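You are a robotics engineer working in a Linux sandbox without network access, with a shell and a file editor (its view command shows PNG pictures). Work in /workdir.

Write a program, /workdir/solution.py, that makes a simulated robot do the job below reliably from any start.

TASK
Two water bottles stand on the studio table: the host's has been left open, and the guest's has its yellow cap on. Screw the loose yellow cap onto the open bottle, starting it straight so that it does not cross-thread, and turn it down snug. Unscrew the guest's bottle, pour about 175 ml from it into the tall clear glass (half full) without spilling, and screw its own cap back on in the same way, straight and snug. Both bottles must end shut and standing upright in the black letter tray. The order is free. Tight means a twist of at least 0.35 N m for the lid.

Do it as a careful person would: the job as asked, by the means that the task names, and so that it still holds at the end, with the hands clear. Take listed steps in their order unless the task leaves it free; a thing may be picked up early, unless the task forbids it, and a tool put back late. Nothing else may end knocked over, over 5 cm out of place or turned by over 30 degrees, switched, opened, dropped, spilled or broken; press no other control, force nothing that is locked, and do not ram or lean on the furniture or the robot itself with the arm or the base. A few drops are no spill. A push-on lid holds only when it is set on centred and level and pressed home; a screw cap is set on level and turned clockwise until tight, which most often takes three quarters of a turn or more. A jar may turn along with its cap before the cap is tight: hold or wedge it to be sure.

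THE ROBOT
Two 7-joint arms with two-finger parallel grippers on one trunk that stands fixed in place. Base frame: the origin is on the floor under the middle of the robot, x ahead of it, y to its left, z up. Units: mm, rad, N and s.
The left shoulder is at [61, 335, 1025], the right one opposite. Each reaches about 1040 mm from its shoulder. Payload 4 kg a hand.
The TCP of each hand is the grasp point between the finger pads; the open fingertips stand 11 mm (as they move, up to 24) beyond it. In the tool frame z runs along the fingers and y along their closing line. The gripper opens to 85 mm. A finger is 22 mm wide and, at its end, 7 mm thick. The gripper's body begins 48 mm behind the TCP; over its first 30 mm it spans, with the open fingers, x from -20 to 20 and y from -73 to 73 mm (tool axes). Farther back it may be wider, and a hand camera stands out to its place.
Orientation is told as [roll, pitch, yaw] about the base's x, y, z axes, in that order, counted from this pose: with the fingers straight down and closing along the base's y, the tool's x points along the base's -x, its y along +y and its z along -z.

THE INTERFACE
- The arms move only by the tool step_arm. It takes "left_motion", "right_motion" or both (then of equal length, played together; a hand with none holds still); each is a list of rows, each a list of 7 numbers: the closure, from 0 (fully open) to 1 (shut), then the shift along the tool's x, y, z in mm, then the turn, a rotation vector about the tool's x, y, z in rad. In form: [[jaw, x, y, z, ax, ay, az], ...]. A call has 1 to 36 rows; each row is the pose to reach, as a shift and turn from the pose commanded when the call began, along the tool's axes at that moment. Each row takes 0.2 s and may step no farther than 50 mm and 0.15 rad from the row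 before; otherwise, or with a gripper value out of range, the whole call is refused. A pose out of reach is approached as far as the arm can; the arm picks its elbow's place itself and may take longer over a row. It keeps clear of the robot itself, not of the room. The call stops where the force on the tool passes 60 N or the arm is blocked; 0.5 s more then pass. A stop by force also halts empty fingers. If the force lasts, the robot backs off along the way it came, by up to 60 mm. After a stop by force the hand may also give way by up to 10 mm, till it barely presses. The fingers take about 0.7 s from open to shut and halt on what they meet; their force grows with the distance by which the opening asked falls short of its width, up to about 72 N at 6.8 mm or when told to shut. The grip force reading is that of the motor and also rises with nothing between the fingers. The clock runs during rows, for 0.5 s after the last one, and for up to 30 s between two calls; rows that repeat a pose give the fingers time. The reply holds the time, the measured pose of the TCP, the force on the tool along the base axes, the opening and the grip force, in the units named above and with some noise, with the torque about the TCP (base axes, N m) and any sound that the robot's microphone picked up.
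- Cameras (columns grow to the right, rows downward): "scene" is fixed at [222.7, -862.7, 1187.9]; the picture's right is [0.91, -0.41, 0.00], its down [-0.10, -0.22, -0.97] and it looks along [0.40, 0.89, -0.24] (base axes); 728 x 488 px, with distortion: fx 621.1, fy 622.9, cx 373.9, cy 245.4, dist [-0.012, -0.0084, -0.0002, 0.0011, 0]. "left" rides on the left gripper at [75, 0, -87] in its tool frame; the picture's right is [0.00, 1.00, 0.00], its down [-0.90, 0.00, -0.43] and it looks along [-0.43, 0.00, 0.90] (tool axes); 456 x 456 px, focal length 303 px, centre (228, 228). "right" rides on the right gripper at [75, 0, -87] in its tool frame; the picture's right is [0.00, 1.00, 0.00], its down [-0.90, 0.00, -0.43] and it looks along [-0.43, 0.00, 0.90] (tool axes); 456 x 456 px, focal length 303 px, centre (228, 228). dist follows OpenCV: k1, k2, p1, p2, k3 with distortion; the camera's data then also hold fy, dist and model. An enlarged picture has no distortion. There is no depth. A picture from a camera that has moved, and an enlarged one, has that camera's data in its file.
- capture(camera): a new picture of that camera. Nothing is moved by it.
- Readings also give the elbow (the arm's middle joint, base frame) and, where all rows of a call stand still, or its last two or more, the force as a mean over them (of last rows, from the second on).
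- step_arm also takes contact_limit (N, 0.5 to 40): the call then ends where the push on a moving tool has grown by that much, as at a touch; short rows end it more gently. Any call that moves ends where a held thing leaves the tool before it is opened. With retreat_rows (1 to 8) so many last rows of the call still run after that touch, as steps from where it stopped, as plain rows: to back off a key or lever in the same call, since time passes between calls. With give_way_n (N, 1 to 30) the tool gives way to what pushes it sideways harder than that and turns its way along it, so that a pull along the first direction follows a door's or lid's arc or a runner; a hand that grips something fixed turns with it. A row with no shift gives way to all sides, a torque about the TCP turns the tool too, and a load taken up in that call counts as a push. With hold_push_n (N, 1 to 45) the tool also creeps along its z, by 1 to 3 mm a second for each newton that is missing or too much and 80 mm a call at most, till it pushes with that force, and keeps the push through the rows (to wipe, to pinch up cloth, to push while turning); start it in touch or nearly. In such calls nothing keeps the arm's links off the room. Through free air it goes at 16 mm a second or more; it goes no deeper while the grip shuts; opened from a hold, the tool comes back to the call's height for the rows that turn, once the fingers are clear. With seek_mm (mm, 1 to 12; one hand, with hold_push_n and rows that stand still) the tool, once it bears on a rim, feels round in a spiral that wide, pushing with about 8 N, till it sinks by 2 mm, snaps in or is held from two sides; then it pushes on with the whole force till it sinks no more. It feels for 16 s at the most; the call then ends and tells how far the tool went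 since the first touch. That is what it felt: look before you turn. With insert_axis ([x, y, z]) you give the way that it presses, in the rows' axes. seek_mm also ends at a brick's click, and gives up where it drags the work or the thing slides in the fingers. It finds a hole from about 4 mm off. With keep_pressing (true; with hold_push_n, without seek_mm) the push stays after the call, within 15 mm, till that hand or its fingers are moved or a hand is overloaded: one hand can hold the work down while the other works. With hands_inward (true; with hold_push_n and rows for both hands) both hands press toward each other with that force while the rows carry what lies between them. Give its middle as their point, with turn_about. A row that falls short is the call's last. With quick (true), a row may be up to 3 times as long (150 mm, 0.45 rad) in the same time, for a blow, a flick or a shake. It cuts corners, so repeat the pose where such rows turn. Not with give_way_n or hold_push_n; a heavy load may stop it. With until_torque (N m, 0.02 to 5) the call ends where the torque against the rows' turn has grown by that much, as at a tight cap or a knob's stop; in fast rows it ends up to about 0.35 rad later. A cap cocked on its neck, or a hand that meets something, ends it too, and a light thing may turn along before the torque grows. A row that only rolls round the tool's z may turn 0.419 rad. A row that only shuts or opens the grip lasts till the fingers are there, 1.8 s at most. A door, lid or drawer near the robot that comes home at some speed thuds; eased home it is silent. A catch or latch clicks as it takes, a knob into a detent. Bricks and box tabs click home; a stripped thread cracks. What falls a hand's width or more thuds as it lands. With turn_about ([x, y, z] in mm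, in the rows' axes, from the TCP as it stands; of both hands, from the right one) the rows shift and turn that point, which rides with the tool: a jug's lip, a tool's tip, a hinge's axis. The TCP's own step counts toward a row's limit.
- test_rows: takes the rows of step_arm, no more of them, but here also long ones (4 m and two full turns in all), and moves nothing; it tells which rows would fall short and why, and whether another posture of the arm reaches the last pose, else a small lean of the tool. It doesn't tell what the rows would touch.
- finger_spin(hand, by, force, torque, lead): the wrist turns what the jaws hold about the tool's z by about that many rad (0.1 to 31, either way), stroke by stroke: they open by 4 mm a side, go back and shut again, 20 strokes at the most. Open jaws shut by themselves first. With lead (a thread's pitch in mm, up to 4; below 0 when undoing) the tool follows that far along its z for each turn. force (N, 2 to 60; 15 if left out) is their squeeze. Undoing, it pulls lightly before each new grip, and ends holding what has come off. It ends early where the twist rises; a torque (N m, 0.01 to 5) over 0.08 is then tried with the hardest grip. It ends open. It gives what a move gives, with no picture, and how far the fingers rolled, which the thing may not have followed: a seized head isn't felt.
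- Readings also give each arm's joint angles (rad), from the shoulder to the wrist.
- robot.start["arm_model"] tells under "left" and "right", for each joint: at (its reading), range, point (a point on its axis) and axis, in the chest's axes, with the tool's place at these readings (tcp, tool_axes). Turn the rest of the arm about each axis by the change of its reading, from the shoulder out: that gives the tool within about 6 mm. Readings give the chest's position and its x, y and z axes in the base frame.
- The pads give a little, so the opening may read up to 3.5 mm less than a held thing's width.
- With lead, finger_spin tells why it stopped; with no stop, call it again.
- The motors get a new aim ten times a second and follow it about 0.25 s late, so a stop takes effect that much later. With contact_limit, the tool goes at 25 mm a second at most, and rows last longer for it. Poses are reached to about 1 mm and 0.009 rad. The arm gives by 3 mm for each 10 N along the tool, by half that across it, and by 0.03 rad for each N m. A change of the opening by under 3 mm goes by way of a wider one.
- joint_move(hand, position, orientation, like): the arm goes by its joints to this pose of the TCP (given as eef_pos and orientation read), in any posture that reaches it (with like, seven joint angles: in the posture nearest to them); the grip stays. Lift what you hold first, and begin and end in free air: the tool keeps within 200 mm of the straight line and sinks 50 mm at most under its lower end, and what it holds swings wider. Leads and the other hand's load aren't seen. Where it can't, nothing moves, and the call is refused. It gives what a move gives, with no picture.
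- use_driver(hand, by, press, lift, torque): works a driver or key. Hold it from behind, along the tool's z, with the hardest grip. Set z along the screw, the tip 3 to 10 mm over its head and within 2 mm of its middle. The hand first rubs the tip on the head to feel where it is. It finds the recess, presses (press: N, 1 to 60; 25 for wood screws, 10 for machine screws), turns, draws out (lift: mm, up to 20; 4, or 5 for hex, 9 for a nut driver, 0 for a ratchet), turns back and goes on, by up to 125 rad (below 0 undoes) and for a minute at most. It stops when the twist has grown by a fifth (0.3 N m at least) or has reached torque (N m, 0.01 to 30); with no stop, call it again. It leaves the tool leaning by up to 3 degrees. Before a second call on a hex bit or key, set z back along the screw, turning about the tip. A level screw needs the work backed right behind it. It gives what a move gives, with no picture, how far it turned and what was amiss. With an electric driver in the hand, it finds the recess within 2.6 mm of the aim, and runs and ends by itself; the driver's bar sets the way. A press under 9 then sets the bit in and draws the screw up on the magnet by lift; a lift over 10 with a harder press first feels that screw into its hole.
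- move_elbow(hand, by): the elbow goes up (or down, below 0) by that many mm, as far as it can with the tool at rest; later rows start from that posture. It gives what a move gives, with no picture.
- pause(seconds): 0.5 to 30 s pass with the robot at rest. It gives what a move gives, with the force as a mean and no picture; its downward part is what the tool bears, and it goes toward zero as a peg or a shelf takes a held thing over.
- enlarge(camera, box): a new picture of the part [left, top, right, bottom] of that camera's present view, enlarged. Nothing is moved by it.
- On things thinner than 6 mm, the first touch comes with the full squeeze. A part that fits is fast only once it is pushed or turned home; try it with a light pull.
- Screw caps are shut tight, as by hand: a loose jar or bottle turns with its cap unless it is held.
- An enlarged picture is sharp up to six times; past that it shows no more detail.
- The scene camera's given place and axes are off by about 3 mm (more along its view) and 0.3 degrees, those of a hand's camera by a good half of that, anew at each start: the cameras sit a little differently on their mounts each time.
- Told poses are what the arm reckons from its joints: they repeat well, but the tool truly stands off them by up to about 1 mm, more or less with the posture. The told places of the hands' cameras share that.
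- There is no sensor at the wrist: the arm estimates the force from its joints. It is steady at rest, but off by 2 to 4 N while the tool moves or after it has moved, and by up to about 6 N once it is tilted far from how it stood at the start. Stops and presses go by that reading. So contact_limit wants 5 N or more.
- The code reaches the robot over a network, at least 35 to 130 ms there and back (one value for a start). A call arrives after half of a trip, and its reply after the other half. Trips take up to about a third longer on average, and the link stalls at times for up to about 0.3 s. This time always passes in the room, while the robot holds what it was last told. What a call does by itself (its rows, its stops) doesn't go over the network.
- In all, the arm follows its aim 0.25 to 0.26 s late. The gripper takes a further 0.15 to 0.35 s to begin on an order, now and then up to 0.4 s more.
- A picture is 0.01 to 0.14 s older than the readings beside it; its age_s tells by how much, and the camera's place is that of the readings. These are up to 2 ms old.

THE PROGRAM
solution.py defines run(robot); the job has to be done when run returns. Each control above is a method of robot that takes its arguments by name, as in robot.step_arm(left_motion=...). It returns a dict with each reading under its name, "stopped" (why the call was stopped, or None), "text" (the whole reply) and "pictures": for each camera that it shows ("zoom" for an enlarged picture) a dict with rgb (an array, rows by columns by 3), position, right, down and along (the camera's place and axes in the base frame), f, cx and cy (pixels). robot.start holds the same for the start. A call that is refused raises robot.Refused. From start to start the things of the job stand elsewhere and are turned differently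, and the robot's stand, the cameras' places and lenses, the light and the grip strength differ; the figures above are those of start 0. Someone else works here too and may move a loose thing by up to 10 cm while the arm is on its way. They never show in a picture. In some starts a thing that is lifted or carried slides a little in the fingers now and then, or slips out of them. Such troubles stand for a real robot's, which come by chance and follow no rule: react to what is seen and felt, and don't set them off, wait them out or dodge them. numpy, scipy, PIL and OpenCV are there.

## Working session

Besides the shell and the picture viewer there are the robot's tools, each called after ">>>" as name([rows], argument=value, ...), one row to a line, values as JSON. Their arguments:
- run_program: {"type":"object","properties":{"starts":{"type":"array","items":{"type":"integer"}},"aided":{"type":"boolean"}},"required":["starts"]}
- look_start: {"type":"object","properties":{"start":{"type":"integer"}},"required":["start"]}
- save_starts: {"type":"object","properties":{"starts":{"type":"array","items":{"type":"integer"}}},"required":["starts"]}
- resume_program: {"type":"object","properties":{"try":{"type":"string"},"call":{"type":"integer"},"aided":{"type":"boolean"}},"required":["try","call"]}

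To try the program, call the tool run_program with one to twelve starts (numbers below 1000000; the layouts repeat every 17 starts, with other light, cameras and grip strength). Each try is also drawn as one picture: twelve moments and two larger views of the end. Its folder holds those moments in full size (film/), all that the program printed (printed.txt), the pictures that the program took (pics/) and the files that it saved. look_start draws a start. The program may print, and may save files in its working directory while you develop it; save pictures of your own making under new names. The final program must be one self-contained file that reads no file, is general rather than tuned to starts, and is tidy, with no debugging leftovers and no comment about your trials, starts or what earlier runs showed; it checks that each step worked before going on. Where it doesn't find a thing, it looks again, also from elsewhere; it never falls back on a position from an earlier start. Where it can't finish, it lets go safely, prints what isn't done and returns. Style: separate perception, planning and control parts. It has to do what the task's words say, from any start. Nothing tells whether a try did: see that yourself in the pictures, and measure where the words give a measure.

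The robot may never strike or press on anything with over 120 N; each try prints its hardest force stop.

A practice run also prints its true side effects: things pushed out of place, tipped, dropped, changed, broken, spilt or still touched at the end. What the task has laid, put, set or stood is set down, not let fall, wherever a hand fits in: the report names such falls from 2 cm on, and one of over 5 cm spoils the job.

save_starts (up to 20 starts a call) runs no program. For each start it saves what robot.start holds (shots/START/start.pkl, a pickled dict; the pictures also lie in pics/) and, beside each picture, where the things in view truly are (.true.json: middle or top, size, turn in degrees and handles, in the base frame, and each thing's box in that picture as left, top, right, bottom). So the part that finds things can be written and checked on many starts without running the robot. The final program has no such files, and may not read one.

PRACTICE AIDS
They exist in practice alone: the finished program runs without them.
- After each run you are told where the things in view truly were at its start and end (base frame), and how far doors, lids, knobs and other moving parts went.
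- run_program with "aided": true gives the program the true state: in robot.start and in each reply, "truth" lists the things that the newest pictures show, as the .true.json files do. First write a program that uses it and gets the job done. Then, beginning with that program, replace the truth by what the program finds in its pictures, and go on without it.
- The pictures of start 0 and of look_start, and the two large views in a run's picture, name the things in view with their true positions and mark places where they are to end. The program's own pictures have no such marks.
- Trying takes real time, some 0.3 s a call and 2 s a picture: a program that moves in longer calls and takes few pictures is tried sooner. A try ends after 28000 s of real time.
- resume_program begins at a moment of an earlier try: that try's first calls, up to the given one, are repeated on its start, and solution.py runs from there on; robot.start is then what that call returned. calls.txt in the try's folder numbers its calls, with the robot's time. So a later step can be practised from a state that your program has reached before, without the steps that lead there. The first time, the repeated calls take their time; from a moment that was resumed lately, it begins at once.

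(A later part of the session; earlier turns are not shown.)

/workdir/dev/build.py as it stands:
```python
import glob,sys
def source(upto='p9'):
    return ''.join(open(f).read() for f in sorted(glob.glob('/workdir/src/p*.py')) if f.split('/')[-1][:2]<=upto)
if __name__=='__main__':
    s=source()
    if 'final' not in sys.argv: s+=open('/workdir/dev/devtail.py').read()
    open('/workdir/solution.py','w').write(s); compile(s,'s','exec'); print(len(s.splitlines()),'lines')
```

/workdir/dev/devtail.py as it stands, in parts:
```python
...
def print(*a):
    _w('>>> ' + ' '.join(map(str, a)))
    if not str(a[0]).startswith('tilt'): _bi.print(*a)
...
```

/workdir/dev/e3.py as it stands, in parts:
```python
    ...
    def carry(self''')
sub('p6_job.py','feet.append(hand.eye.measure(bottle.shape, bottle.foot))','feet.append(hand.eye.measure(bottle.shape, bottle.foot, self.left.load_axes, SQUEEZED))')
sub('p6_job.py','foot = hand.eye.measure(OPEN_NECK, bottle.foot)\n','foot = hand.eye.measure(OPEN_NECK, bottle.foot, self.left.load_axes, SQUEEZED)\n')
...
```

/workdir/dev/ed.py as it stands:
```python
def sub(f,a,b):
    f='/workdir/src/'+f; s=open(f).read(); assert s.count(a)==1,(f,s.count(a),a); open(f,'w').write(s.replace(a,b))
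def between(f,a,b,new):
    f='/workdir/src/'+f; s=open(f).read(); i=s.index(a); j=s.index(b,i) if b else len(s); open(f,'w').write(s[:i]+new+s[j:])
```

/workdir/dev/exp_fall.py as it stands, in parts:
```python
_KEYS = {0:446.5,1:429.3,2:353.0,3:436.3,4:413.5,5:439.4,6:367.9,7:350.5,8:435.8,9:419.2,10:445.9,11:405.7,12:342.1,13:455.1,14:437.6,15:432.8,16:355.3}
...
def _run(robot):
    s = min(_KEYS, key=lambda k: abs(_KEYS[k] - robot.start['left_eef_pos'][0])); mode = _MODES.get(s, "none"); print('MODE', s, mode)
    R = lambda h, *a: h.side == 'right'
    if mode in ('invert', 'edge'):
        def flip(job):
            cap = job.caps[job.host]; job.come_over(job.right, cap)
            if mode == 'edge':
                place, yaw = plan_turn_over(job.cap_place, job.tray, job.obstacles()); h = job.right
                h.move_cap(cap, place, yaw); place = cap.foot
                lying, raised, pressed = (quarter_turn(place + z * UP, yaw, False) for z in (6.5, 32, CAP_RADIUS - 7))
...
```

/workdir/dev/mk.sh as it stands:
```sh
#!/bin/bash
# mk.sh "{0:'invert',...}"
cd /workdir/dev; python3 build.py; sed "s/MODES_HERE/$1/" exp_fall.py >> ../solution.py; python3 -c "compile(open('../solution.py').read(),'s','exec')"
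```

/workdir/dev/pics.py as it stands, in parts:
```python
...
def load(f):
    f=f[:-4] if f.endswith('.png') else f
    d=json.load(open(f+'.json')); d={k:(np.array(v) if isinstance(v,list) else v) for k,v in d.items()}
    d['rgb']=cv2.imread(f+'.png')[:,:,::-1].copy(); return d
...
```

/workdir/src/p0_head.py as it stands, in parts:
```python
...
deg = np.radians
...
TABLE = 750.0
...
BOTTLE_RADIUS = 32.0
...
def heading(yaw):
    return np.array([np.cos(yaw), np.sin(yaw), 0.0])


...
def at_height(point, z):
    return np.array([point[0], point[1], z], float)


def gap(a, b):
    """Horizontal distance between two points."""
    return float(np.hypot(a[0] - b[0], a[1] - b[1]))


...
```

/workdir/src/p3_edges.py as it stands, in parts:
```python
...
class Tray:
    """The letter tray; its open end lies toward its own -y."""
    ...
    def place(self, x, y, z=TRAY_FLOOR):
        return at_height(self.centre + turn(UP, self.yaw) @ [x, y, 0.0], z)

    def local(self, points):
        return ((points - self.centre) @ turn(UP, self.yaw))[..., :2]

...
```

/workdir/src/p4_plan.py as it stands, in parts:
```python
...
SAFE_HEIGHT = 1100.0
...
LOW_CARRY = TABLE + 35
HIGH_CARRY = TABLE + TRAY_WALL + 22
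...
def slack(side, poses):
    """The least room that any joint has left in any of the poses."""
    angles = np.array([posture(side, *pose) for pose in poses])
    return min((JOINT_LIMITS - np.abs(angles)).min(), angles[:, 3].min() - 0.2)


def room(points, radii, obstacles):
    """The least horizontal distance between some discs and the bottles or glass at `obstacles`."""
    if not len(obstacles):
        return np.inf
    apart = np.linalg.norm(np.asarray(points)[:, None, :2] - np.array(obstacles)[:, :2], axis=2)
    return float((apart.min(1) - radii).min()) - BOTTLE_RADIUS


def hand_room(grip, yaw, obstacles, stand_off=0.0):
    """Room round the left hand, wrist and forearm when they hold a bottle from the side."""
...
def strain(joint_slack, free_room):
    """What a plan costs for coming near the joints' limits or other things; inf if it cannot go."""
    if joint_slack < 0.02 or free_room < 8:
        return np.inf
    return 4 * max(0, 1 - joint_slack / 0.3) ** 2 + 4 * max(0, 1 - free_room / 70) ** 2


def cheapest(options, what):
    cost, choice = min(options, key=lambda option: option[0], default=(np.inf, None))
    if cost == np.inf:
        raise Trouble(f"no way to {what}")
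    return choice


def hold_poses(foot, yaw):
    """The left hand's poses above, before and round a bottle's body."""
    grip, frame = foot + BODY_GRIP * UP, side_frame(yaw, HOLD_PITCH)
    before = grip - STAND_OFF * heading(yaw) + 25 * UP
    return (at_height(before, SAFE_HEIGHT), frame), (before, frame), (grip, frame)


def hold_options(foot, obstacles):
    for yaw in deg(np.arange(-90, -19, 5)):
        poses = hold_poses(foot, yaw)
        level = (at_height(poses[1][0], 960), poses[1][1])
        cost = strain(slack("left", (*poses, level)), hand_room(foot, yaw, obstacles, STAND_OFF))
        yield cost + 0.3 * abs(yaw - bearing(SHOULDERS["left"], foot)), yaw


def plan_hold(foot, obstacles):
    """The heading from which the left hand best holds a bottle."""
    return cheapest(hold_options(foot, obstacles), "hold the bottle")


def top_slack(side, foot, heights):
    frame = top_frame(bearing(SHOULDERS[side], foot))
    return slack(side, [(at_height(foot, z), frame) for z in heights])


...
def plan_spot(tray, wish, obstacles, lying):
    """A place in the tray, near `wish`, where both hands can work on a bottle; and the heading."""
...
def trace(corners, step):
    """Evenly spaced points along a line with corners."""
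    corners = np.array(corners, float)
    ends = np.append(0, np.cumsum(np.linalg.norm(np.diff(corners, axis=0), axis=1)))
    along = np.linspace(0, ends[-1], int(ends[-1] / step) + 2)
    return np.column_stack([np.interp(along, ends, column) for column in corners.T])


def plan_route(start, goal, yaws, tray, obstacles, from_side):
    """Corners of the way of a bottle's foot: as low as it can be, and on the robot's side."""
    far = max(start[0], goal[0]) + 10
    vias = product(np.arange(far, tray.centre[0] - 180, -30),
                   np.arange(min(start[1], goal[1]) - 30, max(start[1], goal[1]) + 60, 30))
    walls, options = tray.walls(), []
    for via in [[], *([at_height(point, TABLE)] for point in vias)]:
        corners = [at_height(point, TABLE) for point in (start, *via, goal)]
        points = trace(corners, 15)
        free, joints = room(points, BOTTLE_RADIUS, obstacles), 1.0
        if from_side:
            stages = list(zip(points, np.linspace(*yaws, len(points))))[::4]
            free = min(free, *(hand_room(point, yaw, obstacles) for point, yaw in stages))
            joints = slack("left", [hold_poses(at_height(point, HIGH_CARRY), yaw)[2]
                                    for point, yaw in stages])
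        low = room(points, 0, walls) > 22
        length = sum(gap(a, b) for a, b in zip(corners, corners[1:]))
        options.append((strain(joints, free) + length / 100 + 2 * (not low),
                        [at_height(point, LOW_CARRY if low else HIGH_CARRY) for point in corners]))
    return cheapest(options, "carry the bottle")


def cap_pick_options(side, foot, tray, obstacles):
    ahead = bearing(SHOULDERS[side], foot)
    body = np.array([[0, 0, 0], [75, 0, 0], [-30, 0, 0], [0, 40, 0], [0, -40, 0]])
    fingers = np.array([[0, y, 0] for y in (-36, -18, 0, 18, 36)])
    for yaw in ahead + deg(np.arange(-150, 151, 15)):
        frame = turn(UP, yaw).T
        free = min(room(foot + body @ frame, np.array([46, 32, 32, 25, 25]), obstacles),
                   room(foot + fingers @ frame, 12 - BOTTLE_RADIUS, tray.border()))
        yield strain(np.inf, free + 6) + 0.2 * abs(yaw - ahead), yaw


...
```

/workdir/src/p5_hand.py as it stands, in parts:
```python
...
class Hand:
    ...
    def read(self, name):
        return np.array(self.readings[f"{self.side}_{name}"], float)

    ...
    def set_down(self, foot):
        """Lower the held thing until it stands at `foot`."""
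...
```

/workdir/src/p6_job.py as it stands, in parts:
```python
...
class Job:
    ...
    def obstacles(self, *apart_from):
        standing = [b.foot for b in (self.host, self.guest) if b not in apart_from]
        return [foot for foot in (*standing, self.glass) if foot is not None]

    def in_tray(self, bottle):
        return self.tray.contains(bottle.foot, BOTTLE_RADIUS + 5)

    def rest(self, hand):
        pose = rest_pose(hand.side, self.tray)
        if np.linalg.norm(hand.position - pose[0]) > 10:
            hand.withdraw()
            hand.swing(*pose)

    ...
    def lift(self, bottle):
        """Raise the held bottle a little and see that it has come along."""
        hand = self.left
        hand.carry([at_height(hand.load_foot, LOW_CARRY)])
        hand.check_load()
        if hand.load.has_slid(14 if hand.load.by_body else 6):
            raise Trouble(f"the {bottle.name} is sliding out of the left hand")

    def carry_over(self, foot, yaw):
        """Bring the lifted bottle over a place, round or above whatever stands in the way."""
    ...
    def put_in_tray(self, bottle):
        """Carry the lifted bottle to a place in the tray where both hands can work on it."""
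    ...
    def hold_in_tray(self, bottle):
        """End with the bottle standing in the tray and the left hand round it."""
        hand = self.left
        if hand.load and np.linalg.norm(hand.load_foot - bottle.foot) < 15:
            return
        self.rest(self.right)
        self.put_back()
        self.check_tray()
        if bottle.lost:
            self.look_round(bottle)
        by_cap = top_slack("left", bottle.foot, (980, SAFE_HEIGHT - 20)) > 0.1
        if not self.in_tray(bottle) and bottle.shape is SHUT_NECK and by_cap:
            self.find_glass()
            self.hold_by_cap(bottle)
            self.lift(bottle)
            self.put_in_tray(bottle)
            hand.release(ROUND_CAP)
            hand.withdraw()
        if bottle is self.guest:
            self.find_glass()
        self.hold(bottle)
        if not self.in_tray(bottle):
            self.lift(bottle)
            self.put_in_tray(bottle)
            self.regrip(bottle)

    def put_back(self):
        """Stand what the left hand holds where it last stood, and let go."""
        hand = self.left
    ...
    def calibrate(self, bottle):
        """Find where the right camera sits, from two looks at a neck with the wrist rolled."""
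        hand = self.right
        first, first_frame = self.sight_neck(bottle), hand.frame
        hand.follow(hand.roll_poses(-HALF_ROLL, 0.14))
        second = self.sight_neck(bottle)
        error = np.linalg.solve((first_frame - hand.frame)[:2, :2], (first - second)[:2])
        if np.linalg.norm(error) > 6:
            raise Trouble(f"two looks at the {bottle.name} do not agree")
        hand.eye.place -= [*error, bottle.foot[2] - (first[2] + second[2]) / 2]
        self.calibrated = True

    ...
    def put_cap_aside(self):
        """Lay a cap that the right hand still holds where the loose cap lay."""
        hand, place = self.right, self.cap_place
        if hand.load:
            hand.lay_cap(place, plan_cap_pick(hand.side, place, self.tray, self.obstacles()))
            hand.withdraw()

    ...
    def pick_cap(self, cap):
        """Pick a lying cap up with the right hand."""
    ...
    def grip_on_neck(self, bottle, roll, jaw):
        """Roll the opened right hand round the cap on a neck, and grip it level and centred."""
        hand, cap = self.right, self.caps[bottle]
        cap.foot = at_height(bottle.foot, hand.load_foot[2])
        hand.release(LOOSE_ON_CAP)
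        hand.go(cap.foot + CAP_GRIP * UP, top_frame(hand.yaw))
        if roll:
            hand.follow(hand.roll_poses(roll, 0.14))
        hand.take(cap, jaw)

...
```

View /workdir/runs/028_start398/film.png

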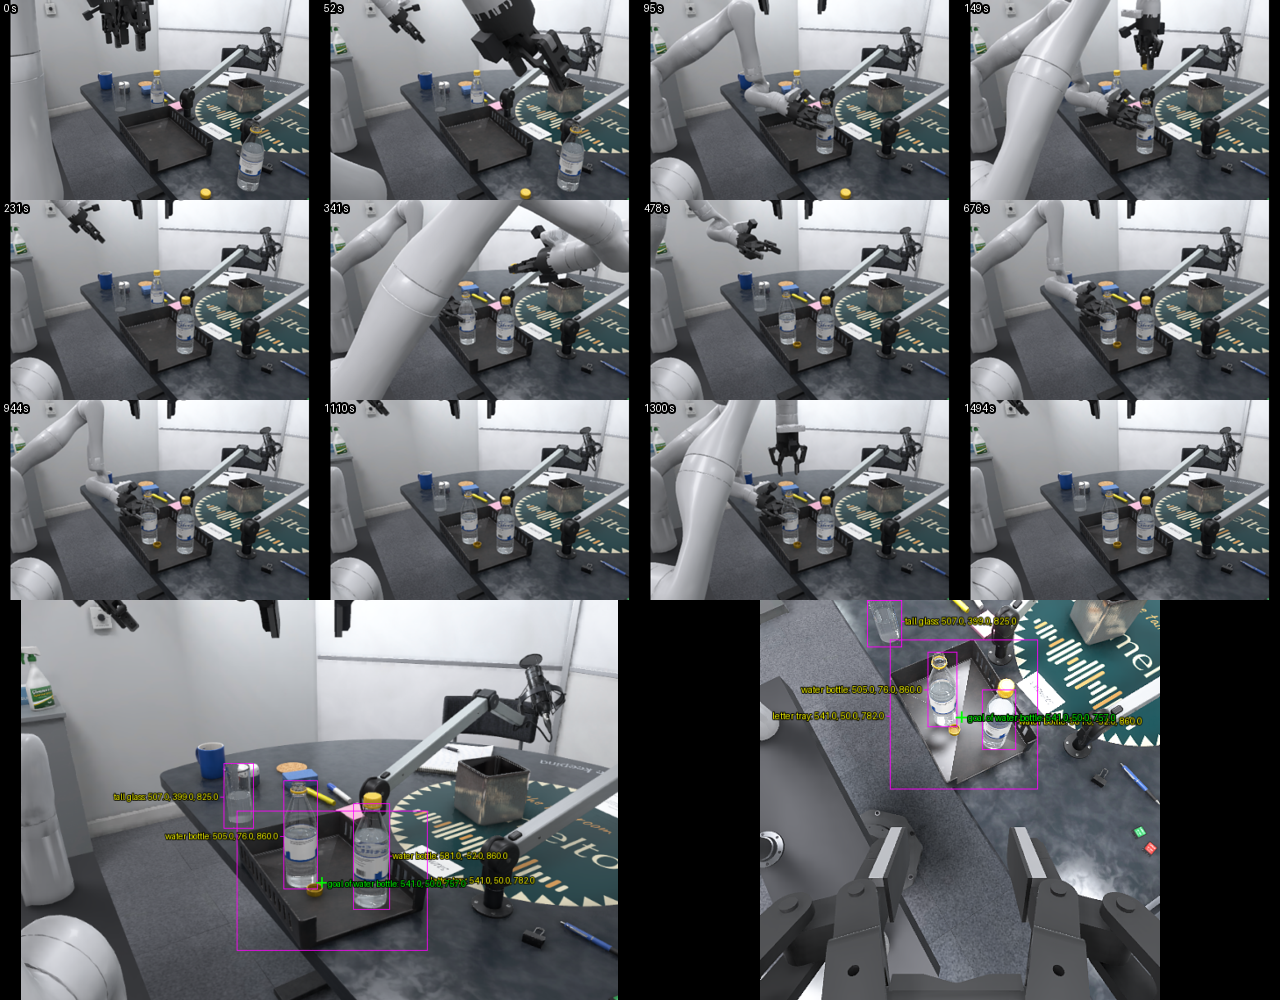

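```bash
cd /workdir; for f in runs/0[12]*/printed.txt; do if ! grep -q INJECT $f; then grep -H "slipped out\|sliding out\|not to be seen" $f; fi; done | cut -c6-140; ls -d runs/0[12]* | wc -l; cat > dev/t_p5.py <<'EOF'
import build,glob,json,sys,collections
exec(build.source('p6'))
from multiprocessing import Pool
def things(layout):
    out={}
    for f in glob.glob(f'/workdir/shots/{layout}/pics/*.true.json'):
        d=json.load(open(f))
        for t in (d if isinstance(d,list) else d.get('things',d)):
            n=t['name']
            if n=='water bottle': n='guest' if t['centre'][1]>0 else 'host'
            if n=='lid' and t['centre'][2]>800: continue
            out[n]=t
    return out
def layout(k):
    T=things(k); P=lambda n:at_height(np.array(T[n]['centre']),TABLE)
    tray=Tray(P('letter tray'),deg(T['letter tray']['yaw'])); glass=P('tall glass')
    host,_=plan_spot(tray,(50,-100),[P('guest'),glass],[]); guest,_=plan_spot(tray,(0,60),[host,glass],[])
    return tray,glass,host,guest,P('host'),P('guest')
def one(k):
    tray,glass,host,guest,h0,g0=layout(k); c=collections.Counter()
    for x,y in product(range(-100,101,25),range(-150,151,25)):
        cap=tray.place(x,y); B=[host,guest]
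        if min(gap(cap,b) for b in B)<48: continue
        side='right' if top_slack('right',cap,[TABLE+100])>0.1 else 'left'; res='free'
        for _ in range(3):
            if min(cap_pick_options(side,cap,tray,B+[glass]))[0]<np.inf: break
            i=int(gap(cap,B[1])<gap(cap,B[0]))
            if gap(B[i],cap)>=115: res='wall'; break
            try: B[i]=plan_spot(tray,((50,-100),(0,60))[i],[B[1-i],glass],[cap],*sys.argv[1:2] and [False])[0]; res='moved'
            except Trouble: res='no spot '+'hg'[i]; break
        else: res='loop'
        c[res]+=1
    return k,c
if __name__=='__main__':
    tot=collections.Counter()
    for k,c in Pool(2).map(one,[0,3,5,7,9,13,14,16],1): print(k,dict(c)); tot+=c
    print(tot)
EOF
cd dev; time OMP_NUM_THREADS=1 python3 t_p5.py
```

```text
013_start2/printed.txt:Trouble: the guest's bottle is sliding out of the left hand.
013_start4/printed.txt:Trouble: the host's bottle is sliding out of the left hand.
013_start4/printed.txt:Trouble: the host's bottle slipped out of the left hand.
013_start4/printed.txt:Trouble: the guest's cap is not to be seen in the right hand.
013_start4/printed.txt:Trouble: the guest's cap is not to be seen in the right hand.
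013_start4/printed.txt:Trouble: the guest's cap is not to be seen in the right hand.
014_start3/printed.txt:Trouble: the host's cap slipped out of the right hand.
014_start7/printed.txt:Trouble: the guest's bottle is not to be seen in the left hand.
014_start8/printed.txt:Trouble: the guest's bottle is sliding out of the left hand.
016_start201/printed.txt:0 the cap slipped out of the right hand [ 0.1  0.8 41. ] (array([4., 6., 6.]), 0)
016_start201/printed.txt:1 the cap slipped out of the right hand [ -0.1   0.1 220.4] (array([4., 0., 6.]), 0)
016_start204/printed.txt:0 the cap slipped out of the right hand [  0.    3.2 349.8] None
016_start205/printed.txt:5 the cap slipped out of the right hand [ -0.5  -0.8 349.8] (array([-1., -1.,  6.]), 0)
016_start205/printed.txt:6 the cap slipped out of the right hand [-0.5 -0.9 41.7] (array([-1., -2.,  6.]), 0)
016_start3/printed.txt:3 the cap slipped out of the right hand [-1.3 -0.7 40.8] (array([-1.,  0.,  6.]), 0)
016_start7/printed.txt:1 the cap slipped out of the right hand [  0.5   0.  261.2] (array([-20.,  97.,   6.]), 180)
016_start8/printed.txt:3 the cap slipped out of the right hand [ -0.3   7.7 349.5] None
020_start1008/printed.txt:Trouble: the host's cap slipped out of the right hand.
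020_start1014/printed.txt:Trouble: the host's bottle is sliding out of the left hand.
021_start1016/printed.txt:Trouble: the guest's bottle is sliding out of the left hand.
021_start1020/printed.txt:Trouble: the guest's bottle slipped out of the left hand.
022_start2003/printed.txt:Trouble: the host's bottle is sliding out of the left hand.
022_start2003/printed.txt:Trouble: the host's bottle slipped out of the left hand.
026_start3007/printed.txt:Trouble: the guest's bottle is sliding out of the left hand.
026_start3007/printed.txt:Trouble: the guest's bottle is sliding out of the left hand.
026_start3008/printed.txt:Trouble: the guest's bottle is sliding out of the left hand.
026_start3011/printed.txt:Trouble: the guest's bottle is sliding out of the left hand.
028_start399/printed.txt:Trouble: the guest's bottle is sliding out of the left hand.
160
0 {'wall': 8, 'free': 43, 'moved': 27, 'no spot g': 9, 'no spot h': 12}
3 {'wall': 8, 'free': 44, 'no spot g': 14, 'moved': 21, 'no spot h': 12}
5 {'wall': 8, 'free': 43, 'moved': 33, 'no spot h': 12, 'no spot g': 3}
7 {'wall': 8, 'free': 46, 'no spot g': 22, 'moved': 10, 'no spot h': 13}
9 {'wall': 8, 'free': 42, 'no spot g': 22, 'moved': 12, 'no spot h': 15}
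13 {'wall': 8, 'free': 44, 'moved': 32, 'no spot g': 3, 'no spot h': 12}
14 {'wall': 8, 'free': 43, 'moved': 33, 'no spot h': 12, 'no spot g': 3}
16 {'wall': 8, 'free': 44, 'moved': 29, 'no spot g': 6, 'no spot h': 12}
Counter({'free': 349, 'moved': 197, 'no spot h': 100, 'no spot g': 82, 'wall': 64})
real	0m42.290s
user	1m19.349s
sys	0m0.255s
```

```bash
cd /workdir/dev; cat > /tmp/e.py <<'EOF'
import sys,glob; sys.path.insert(0,'/workdir/dev')
from ed import *
between('p4_plan.py','def plan_spot','def trace','''def cap_work_slack(foot):
    return top_slack("right", foot, (980, SAFE_HEIGHT))


def plan_spot(tray, wish, obstacles, lying):
    """A place in the tray, near `wish`, where both hands can work on a bottle; and the heading."""
    options = []
    for x, y in product(range(-50, 51, 25), range(-100, 101, 25)):
        foot = tray.place(x, y)
        cost = strain(cap_work_slack(foot), room([foot], 75, obstacles + lying))
        if cost < np.inf:
            hold, yaw = min(hold_options(foot, obstacles))
            options.append((cost + hold + gap((x, y), wish) / 60, (foot, yaw)))
    return cheapest(options, "work on the bottle in the tray")


def plan_parking(tray, start, obstacles, cap):
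    """A place in the tray where a bottle is out of the way of a fallen cap; and the heading."""
    options = []
    for x, y in product(range(-75, 76, 25), range(-125, 126, 25)):
        foot = tray.place(x, y)
        cost = strain(np.inf, min(room([foot], 45, obstacles), room([foot], 65, [cap])))
        if cost < np.inf:
            hold, yaw = min(hold_options(foot, obstacles))
            options.append((cost + hold + gap(foot, start) / 100, (foot, yaw)))
    return cheapest(options, "get the bottle out of the way")


''')
EOF
python3 /tmp/e.py; sed -i 's/B\[i\]=plan_spot(.*\[False\])\[0\]/B[i]=plan_parking(tray,B[i],[B[1-i],glass],cap)[0]/' t_p5.py; python3 - <<'EOF'
s=open('/workdir/dev/t_p5.py').read()
s=s.replace("""            try: B[i]=plan_parking(tray,B[i],[B[1-i],glass],cap)[0]; res='moved'
            except Trouble: res='no spot '+'hg'[i]; break
        else: res='loop'
""","""            try: y0=plan_hold(B[i],[B[1-i],glass])
            except Trouble: res='no hold '+'hg'[i]; break
            try: p,y1=plan_parking(tray,B[i],[B[1-i],glass],cap)
            except Trouble: res='no spot '+'hg'[i]; break
            try: plan_route(B[i],p,(y0,y1),tray,[B[1-i],glass],True); B[i]=p; res='moved'
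            except Trouble: res='no route '+'hg'[i]; break
        else: res='loop'
        if res=='moved':
            try:
                y0=plan_hold(B[1],[B[0],glass])
                if cap_work_slack(B[1])<0.05 or room([B[1]],75,[B[0]])<8:
                    p,y1=plan_spot(tray,(0,60),[B[0],glass],[]); plan_route(B[1],p,(y0,y1),tray,[B[0],glass],True)
            except Trouble as e: res='after: '+str(e)
""")
open('/workdir/dev/t_p5.py','w').write(s)
EOF
time OMP_NUM_THREADS=1 python3 t_p5.py
```

```text
0 {'wall': 8, 'free': 43, 'moved': 42, 'no route h': 6}
3 {'wall': 8, 'free': 44, 'no route g': 28, 'no spot h': 4, 'moved': 15}
5 {'wall': 8, 'free': 43, 'moved': 43, 'no route h': 5}
7 {'wall': 6, 'free': 46, 'moved': 23, 'no hold h': 22, 'no route g': 2}
9 {'wall': 8, 'free': 42, 'moved': 38, 'no route h': 11}
13 {'wall': 8, 'free': 44, 'moved': 35, 'no route g': 8, 'no spot h': 4}
14 {'wall': 6, 'free': 43, 'moved': 28, 'no hold h': 22}
16 {'wall': 8, 'free': 44, 'moved': 37, 'no route g': 6, 'no spot h': 4}
Counter({'free': 349, 'moved': 261, 'wall': 60, 'no route g': 44, 'no hold h': 44, 'no route h': 22, 'no spot h': 12})
real	1m9.973s
user	2m11.782s
sys	0m0.126s
```

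```bash
cd /workdir/dev; cat > t_p6.py <<'EOF'
from t_p5 import *
np.set_printoptions(precision=0,suppress=True)
for k,i in ((3,1),(13,1),(9,0)):
    tray,glass,host,guest,h0,g0=layout(k); B=[host,guest]; print(k,tray.centre,tray.local(host),tray.local(guest),glass); n=0
    for x,y in product(range(-100,101,50),range(-150,151,50)):
        cap=tray.place(x,y)
        if not 48<gap(cap,B[i])<100 or gap(cap,B[1-i])<gap(cap,B[i]): continue
        O=[B[1-i],glass]; y0=plan_hold(B[i],O)
        try: p,y1=plan_parking(tray,B[i],O,cap)
        except Trouble: continue
        try: plan_route(B[i],p,(y0,y1),tray,O,True)
        except Trouble:
            pts=trace([B[i],p],15); st=list(zip(pts,np.linspace(y0,y1,len(pts))))[::4]
            print('  cap',x,y,'to',tray.local(p),np.degrees([y0,y1]),'room',round(room(pts,32,O)),[round(hand_room(a,b,O)) for a,b in st],[round(slack('left',[hold_poses(at_height(a,HIGH_CARRY),b)[2]]),2) for a,b in st])
EOF
python3 t_p6.py
```

```text
3 [570. -50. 750.] [  50. -100.] [ 0. 50.] [452. 237. 750.]
  cap -50 0 to [ 75. 100.] [-90. -85.] room 94 [1, 29] [np.float64(0.68), np.float64(0.67)]
  cap -50 50 to [ 75. 125.] [-90. -85.] room 94 [1, 35, 70] [np.float64(0.68), np.float64(0.66), np.float64(0.64)]
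  cap -50 100 to [75. 50.] [-90. -80.] room 86 [1, 4] [np.float64(0.68), np.float64(0.74)]
  cap 0 0 to [ 75. 125.] [-90. -85.] room 94 [1, 35, 70] [np.float64(0.68), np.float64(0.66), np.float64(0.64)]
  cap 0 100 to [-75. -50.] [-90. -20.] room 66 [1, -11, 28] [np.float64(0.68), np.float64(0.31), np.float64(0.28)]
  cap 50 0 to [ 75. 125.] [-90. -85.] room 94 [1, 35, 70] [np.float64(0.68), np.float64(0.66), np.float64(0.64)]
  cap 50 50 to [-75. -50.] [-90. -20.] room 66 [1, -11, 28] [np.float64(0.68), np.float64(0.31), np.float64(0.28)]
  cap 50 100 to [-75. -25.] [-90. -20.] room 77 [1, 8, 42] [np.float64(0.68), np.float64(0.25), np.float64(0.31)]
13 [ 520. -100.  750.] [  50. -100.] [ 0. 50.] [474. 277. 750.]
  cap -50 50 to [ 75. 125.] [-20. -90.] room 94 [54, 14, -17] [np.float64(0.28), np.float64(0.3), np.float64(0.64)]
  cap 0 0 to [ 75. 125.] [-20. -90.] room 94 [54, 14, -17] [np.float64(0.28), np.float64(0.3), np.float64(0.64)]
9 [570.   0. 750.] [  25. -100.] [-50.  50.] [563. 483. 750.]
  cap -50 -150 to [ 75. -50.] [-20. -90.] room 95 [19, -3] [np.float64(0.56), np.float64(0.89)]
  cap -50 -100 to [ 75. 125.] [-20. -55.] room 42 [19, -46, -66, -10, 42] [np.float64(0.56), np.float64(0.39), np.float64(0.33), np.float64(0.39), np.float64(0.55)]
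  cap 0 -150 to [ 75. 125.] [-20. -55.] room 42 [19, -46, -66, -10, 42] [np.float64(0.56), np.float64(0.39), np.float64(0.33), np.float64(0.39), np.float64(0.55)]
  cap 0 -50 to [ 75. 125.] [-20. -55.] room 42 [19, -46, -66, -10, 42] [np.float64(0.56), np.float64(0.39), np.float64(0.33), np.float64(0.39), np.float64(0.55)]
```

```bash
cd /workdir/dev; cat > /tmp/e.py <<'EOF'
import sys,glob; sys.path.insert(0,'/workdir/dev')
from ed import *
between('p4_plan.py','def plan_parking','def trace','')
between('p4_plan.py','def plan_route','def cap_pick_options','''def route_options(start, goal, yaws, tray, obstacles, from_side):
    """Ways for a bottle's foot: the straight one first, then those with a corner."""
    far = max(start[0], goal[0]) + 10
    vias = product(np.arange(far, tray.centre[0] - 180, -30),
                   np.arange(min(start[1], goal[1]) - 30, max(start[1], goal[1]) + 60, 30))
    walls = tray.walls()
    for via in [[], *([at_height(point, TABLE)] for point in vias)]:
        corners = [at_height(point, TABLE) for point in (start, *via, goal)]
        points = trace(corners, 15)
        free, joints = room(points, BOTTLE_RADIUS, obstacles), 1.0
        if from_side:
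            stages = list(zip(points, np.linspace(*yaws, len(points))))[::4]
            free = min(free, *(hand_room(point, yaw, obstacles) for point, yaw in stages))
            joints = slack("left", [hold_poses(at_height(point, HIGH_CARRY), yaw)[2]
                                    for point, yaw in stages])
        low = room(points, 0, walls) > 22
        length = sum(gap(a, b) for a, b in zip(corners, corners[1:]))
        yield (strain(joints, free) + length / 100 + 2 * (not low),
               [at_height(point, LOW_CARRY if low else HIGH_CARRY) for point in corners])


def plan_route(start, goal, yaws, tray, obstacles, from_side):
    """Corners of the way of a bottle's foot: as low as it can be, and on the robot's side."""
    options = route_options(start, goal, yaws, tray, obstacles, from_side)
    return cheapest(options, "carry the bottle")


def plan_parking(start, yaw, tray, obstacles, from_side, cap):
    """A place in the tray where a held bottle is clear of a fallen cap; and the heading there."""
    options = []
    for x, y in product(range(-75, 76, 25), range(-125, 126, 25)):
        foot = tray.place(x, y)
        cost = strain(np.inf, min(room([foot], 45, obstacles), room([foot], 65, [cap])))
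        if cost < np.inf:
            hold, end = (min(hold_options(foot, obstacles)) if from_side
                         else (strain(left_top_slack(foot), np.inf), yaw))
            way, _ = next(route_options(start, foot, (yaw, end), tray, obstacles, from_side))
            options.append((cost + hold + way, (foot, end)))
    return cheapest(options, "get the bottle out of the way")


''')
sub('p4_plan.py','''def cap_work_slack(foot):
    return top_slack("right", foot, (980, SAFE_HEIGHT))
''','''def left_top_slack(foot):
    """The joints' room when the left hand carries a bottle by its cap."""
    return top_slack("left", foot, (980, SAFE_HEIGHT - 20))


def right_top_slack(foot):
    """The joints' room when the right hand works a bottle's cap."""
    return top_slack("right", foot, (980, SAFE_HEIGHT))
''')
sub('p4_plan.py','strain(cap_work_slack(foot),','strain(right_top_slack(foot),')
EOF
python3 /tmp/e.py; python3 - <<'EOF'
s=open('/workdir/dev/t_p5.py').read()
a=s.index("            try: y0=plan_hold(B[i]"); b=s.index("        else: res='loop'")
s=s[:a]+"""            bycap=i==0 and left_top_slack(B[i])>0.1
            try: y0=0.0 if bycap else plan_hold(B[i],[B[1-i],glass])
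            except Trouble: res='no hold '+'hg'[i]; break
            try: B[i],y1=plan_parking(B[i],y0,tray,[B[1-i],glass],not bycap,cap); res='moved'
            except Trouble: res='no spot '+'hg'[i]+'c'*int(bycap); break
"""+s[b:]
s=s.replace('cap_work_slack','right_top_slack')
open('/workdir/dev/t_p5.py','w').write(s)
EOF
time OMP_NUM_THREADS=1 python3 t_p5.py
```

```text
0 {'wall': 8, 'free': 43, 'moved': 43, 'no spot h': 5}
3 {'wall': 8, 'free': 44, 'no spot g': 28, 'no spot h': 4, 'moved': 15}
5 {'wall': 8, 'free': 43, 'moved': 43, 'no spot h': 5}
7 {'wall': 6, 'free': 46, 'moved': 25, 'no hold h': 22}
9 {'wall': 8, 'free': 42, 'moved': 48, 'no spot h': 1}
13 {'wall': 8, 'free': 44, 'moved': 43, 'no spot h': 4}
14 {'wall': 6, 'free': 43, 'moved': 28, 'no hold h': 22}
16 {'wall': 8, 'free': 44, 'moved': 43, 'no spot h': 4}
Counter({'free': 349, 'moved': 288, 'wall': 60, 'no hold h': 44, 'no spot g': 28, 'no spot h': 23})
real	1m13.349s
user	2m18.290s
sys	0m0.111s
```

```bash
cd /workdir/dev; cat > /tmp/e.py <<'EOF'
import sys,glob; sys.path.insert(0,'/workdir/dev')
from ed import *
between('p4_plan.py','def left_top_slack','def plan_spot','''def cap_work_slack(foot):
    """The joints' room when the right hand works the cap of a bottle that stands at `foot`."""
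    return top_slack("right", foot, (980, SAFE_HEIGHT))


''')
sub('p4_plan.py','strain(right_top_slack(foot),','strain(cap_work_slack(foot),')
sub('p4_plan.py','def plan_parking(start, yaw, tray, obstacles, from_side, cap):','def plan_parking(start, yaw, tray, obstacles, cap):')
sub('p4_plan.py','''            hold, end = (min(hold_options(foot, obstacles)) if from_side
                         else (strain(left_top_slack(foot), np.inf), yaw))
            way, _ = next(route_options(start, foot, (yaw, end), tray, obstacles, from_side))
''','''            hold, end = min(hold_options(foot, obstacles))
            way, _ = next(route_options(start, foot, (yaw, end), tray, obstacles, True))
''')
f='p6_job.py'
sub(f,'''    def rest(self, hand):
''','''    def is_workable(self, bottle):
        return self.in_tray(bottle) and cap_work_slack(bottle.foot) > 0

    def rest(self, hand):
''')
sub(f,'''        self.hold(bottle)
        if not self.in_tray(bottle):
''','''        self.hold(bottle)
        if not self.is_workable(bottle):
''')
sub(f,'''            self.hold(bottle)
            self.lift(bottle)
            self.put_in_tray(bottle)
            self.put_back()
''','''            self.hold(bottle)
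            others = self.obstacles(bottle)
            foot, yaw = plan_parking(bottle.foot, self.left.yaw, self.tray, others, cap.foot)
            self.lift(bottle)
            self.carry_over(foot, yaw)
            self.left.set_down(foot)
            self.put_back()
''')
sub(f,'''        hand = self.right
        if hand.load and (hand.load.thing is not self.caps[bottle] or hand.load.thing.lost):
            self.put_cap_aside()
''','''        hand, cap = self.right, self.caps[bottle]
        if hand.load and (hand.load.thing is not cap or cap.lost):
            self.put_cap_aside()
        if cap.lost and not self.is_workable(bottle):
            self.pick_cap(cap)
''')
EOF
python3 /tmp/e.py; python3 - <<'EOF'
import sys; sys.argv=sys.argv[:1]
from t_p5 import things
K={k:tuple(things(k)['guest']['centre'][:2]) for k in range(17)}
s=open('exp_fall.py').read()
import re
s=re.sub(r'_KEYS = \{.*\}',f'_KEYS = {K}',s,1)
s=s.replace("s = min(_KEYS, key=lambda k: abs(_KEYS[k] - robot.start['left_eef_pos'][0]))","s = min(_KEYS, key=lambda k: min(gap(_KEYS[k], t['centre']) for t in robot.start['truth'] if t['name'] == 'water bottle'))")
open('exp_fall.py','w').write(s); print(K)
EOF
./mk.sh "{7:'hover2',9:'hover2',4:'offhigh',1:'hover',10:'watch',12:'moved',2:'bottle'}"; awk 'length>100' ../src/*.py; python3 -c "
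for s in (4009,398,400,412,409,401,403,410): print(s,s%17)"
```

```text
{0: (537.0, 204.0), 1: (510.0, 241.0), 2: (630.0, 230.0), 3: (657.0, 201.0), 4: (536.0, 241.0), 5: (431.0, 191.0), 6: (637.0, 196.0), 7: (660.0, 288.0), 8: (611.0, 234.0), 9: (573.0, 272.0), 10: (516.0, 206.0), 11: (517.0, 254.0), 12: (487.0, 261.0), 13: (612.0, 142.0), 14: (506.0, 152.0), 15: (562.0, 214.0), 16: (534.0, 218.0)}
1978 lines
4009 14
398 7
400 9
412 4
409 1
401 10
403 12
410 2
<stdin>:6: DeprecationWarning: 'count' is passed as positional argument
```

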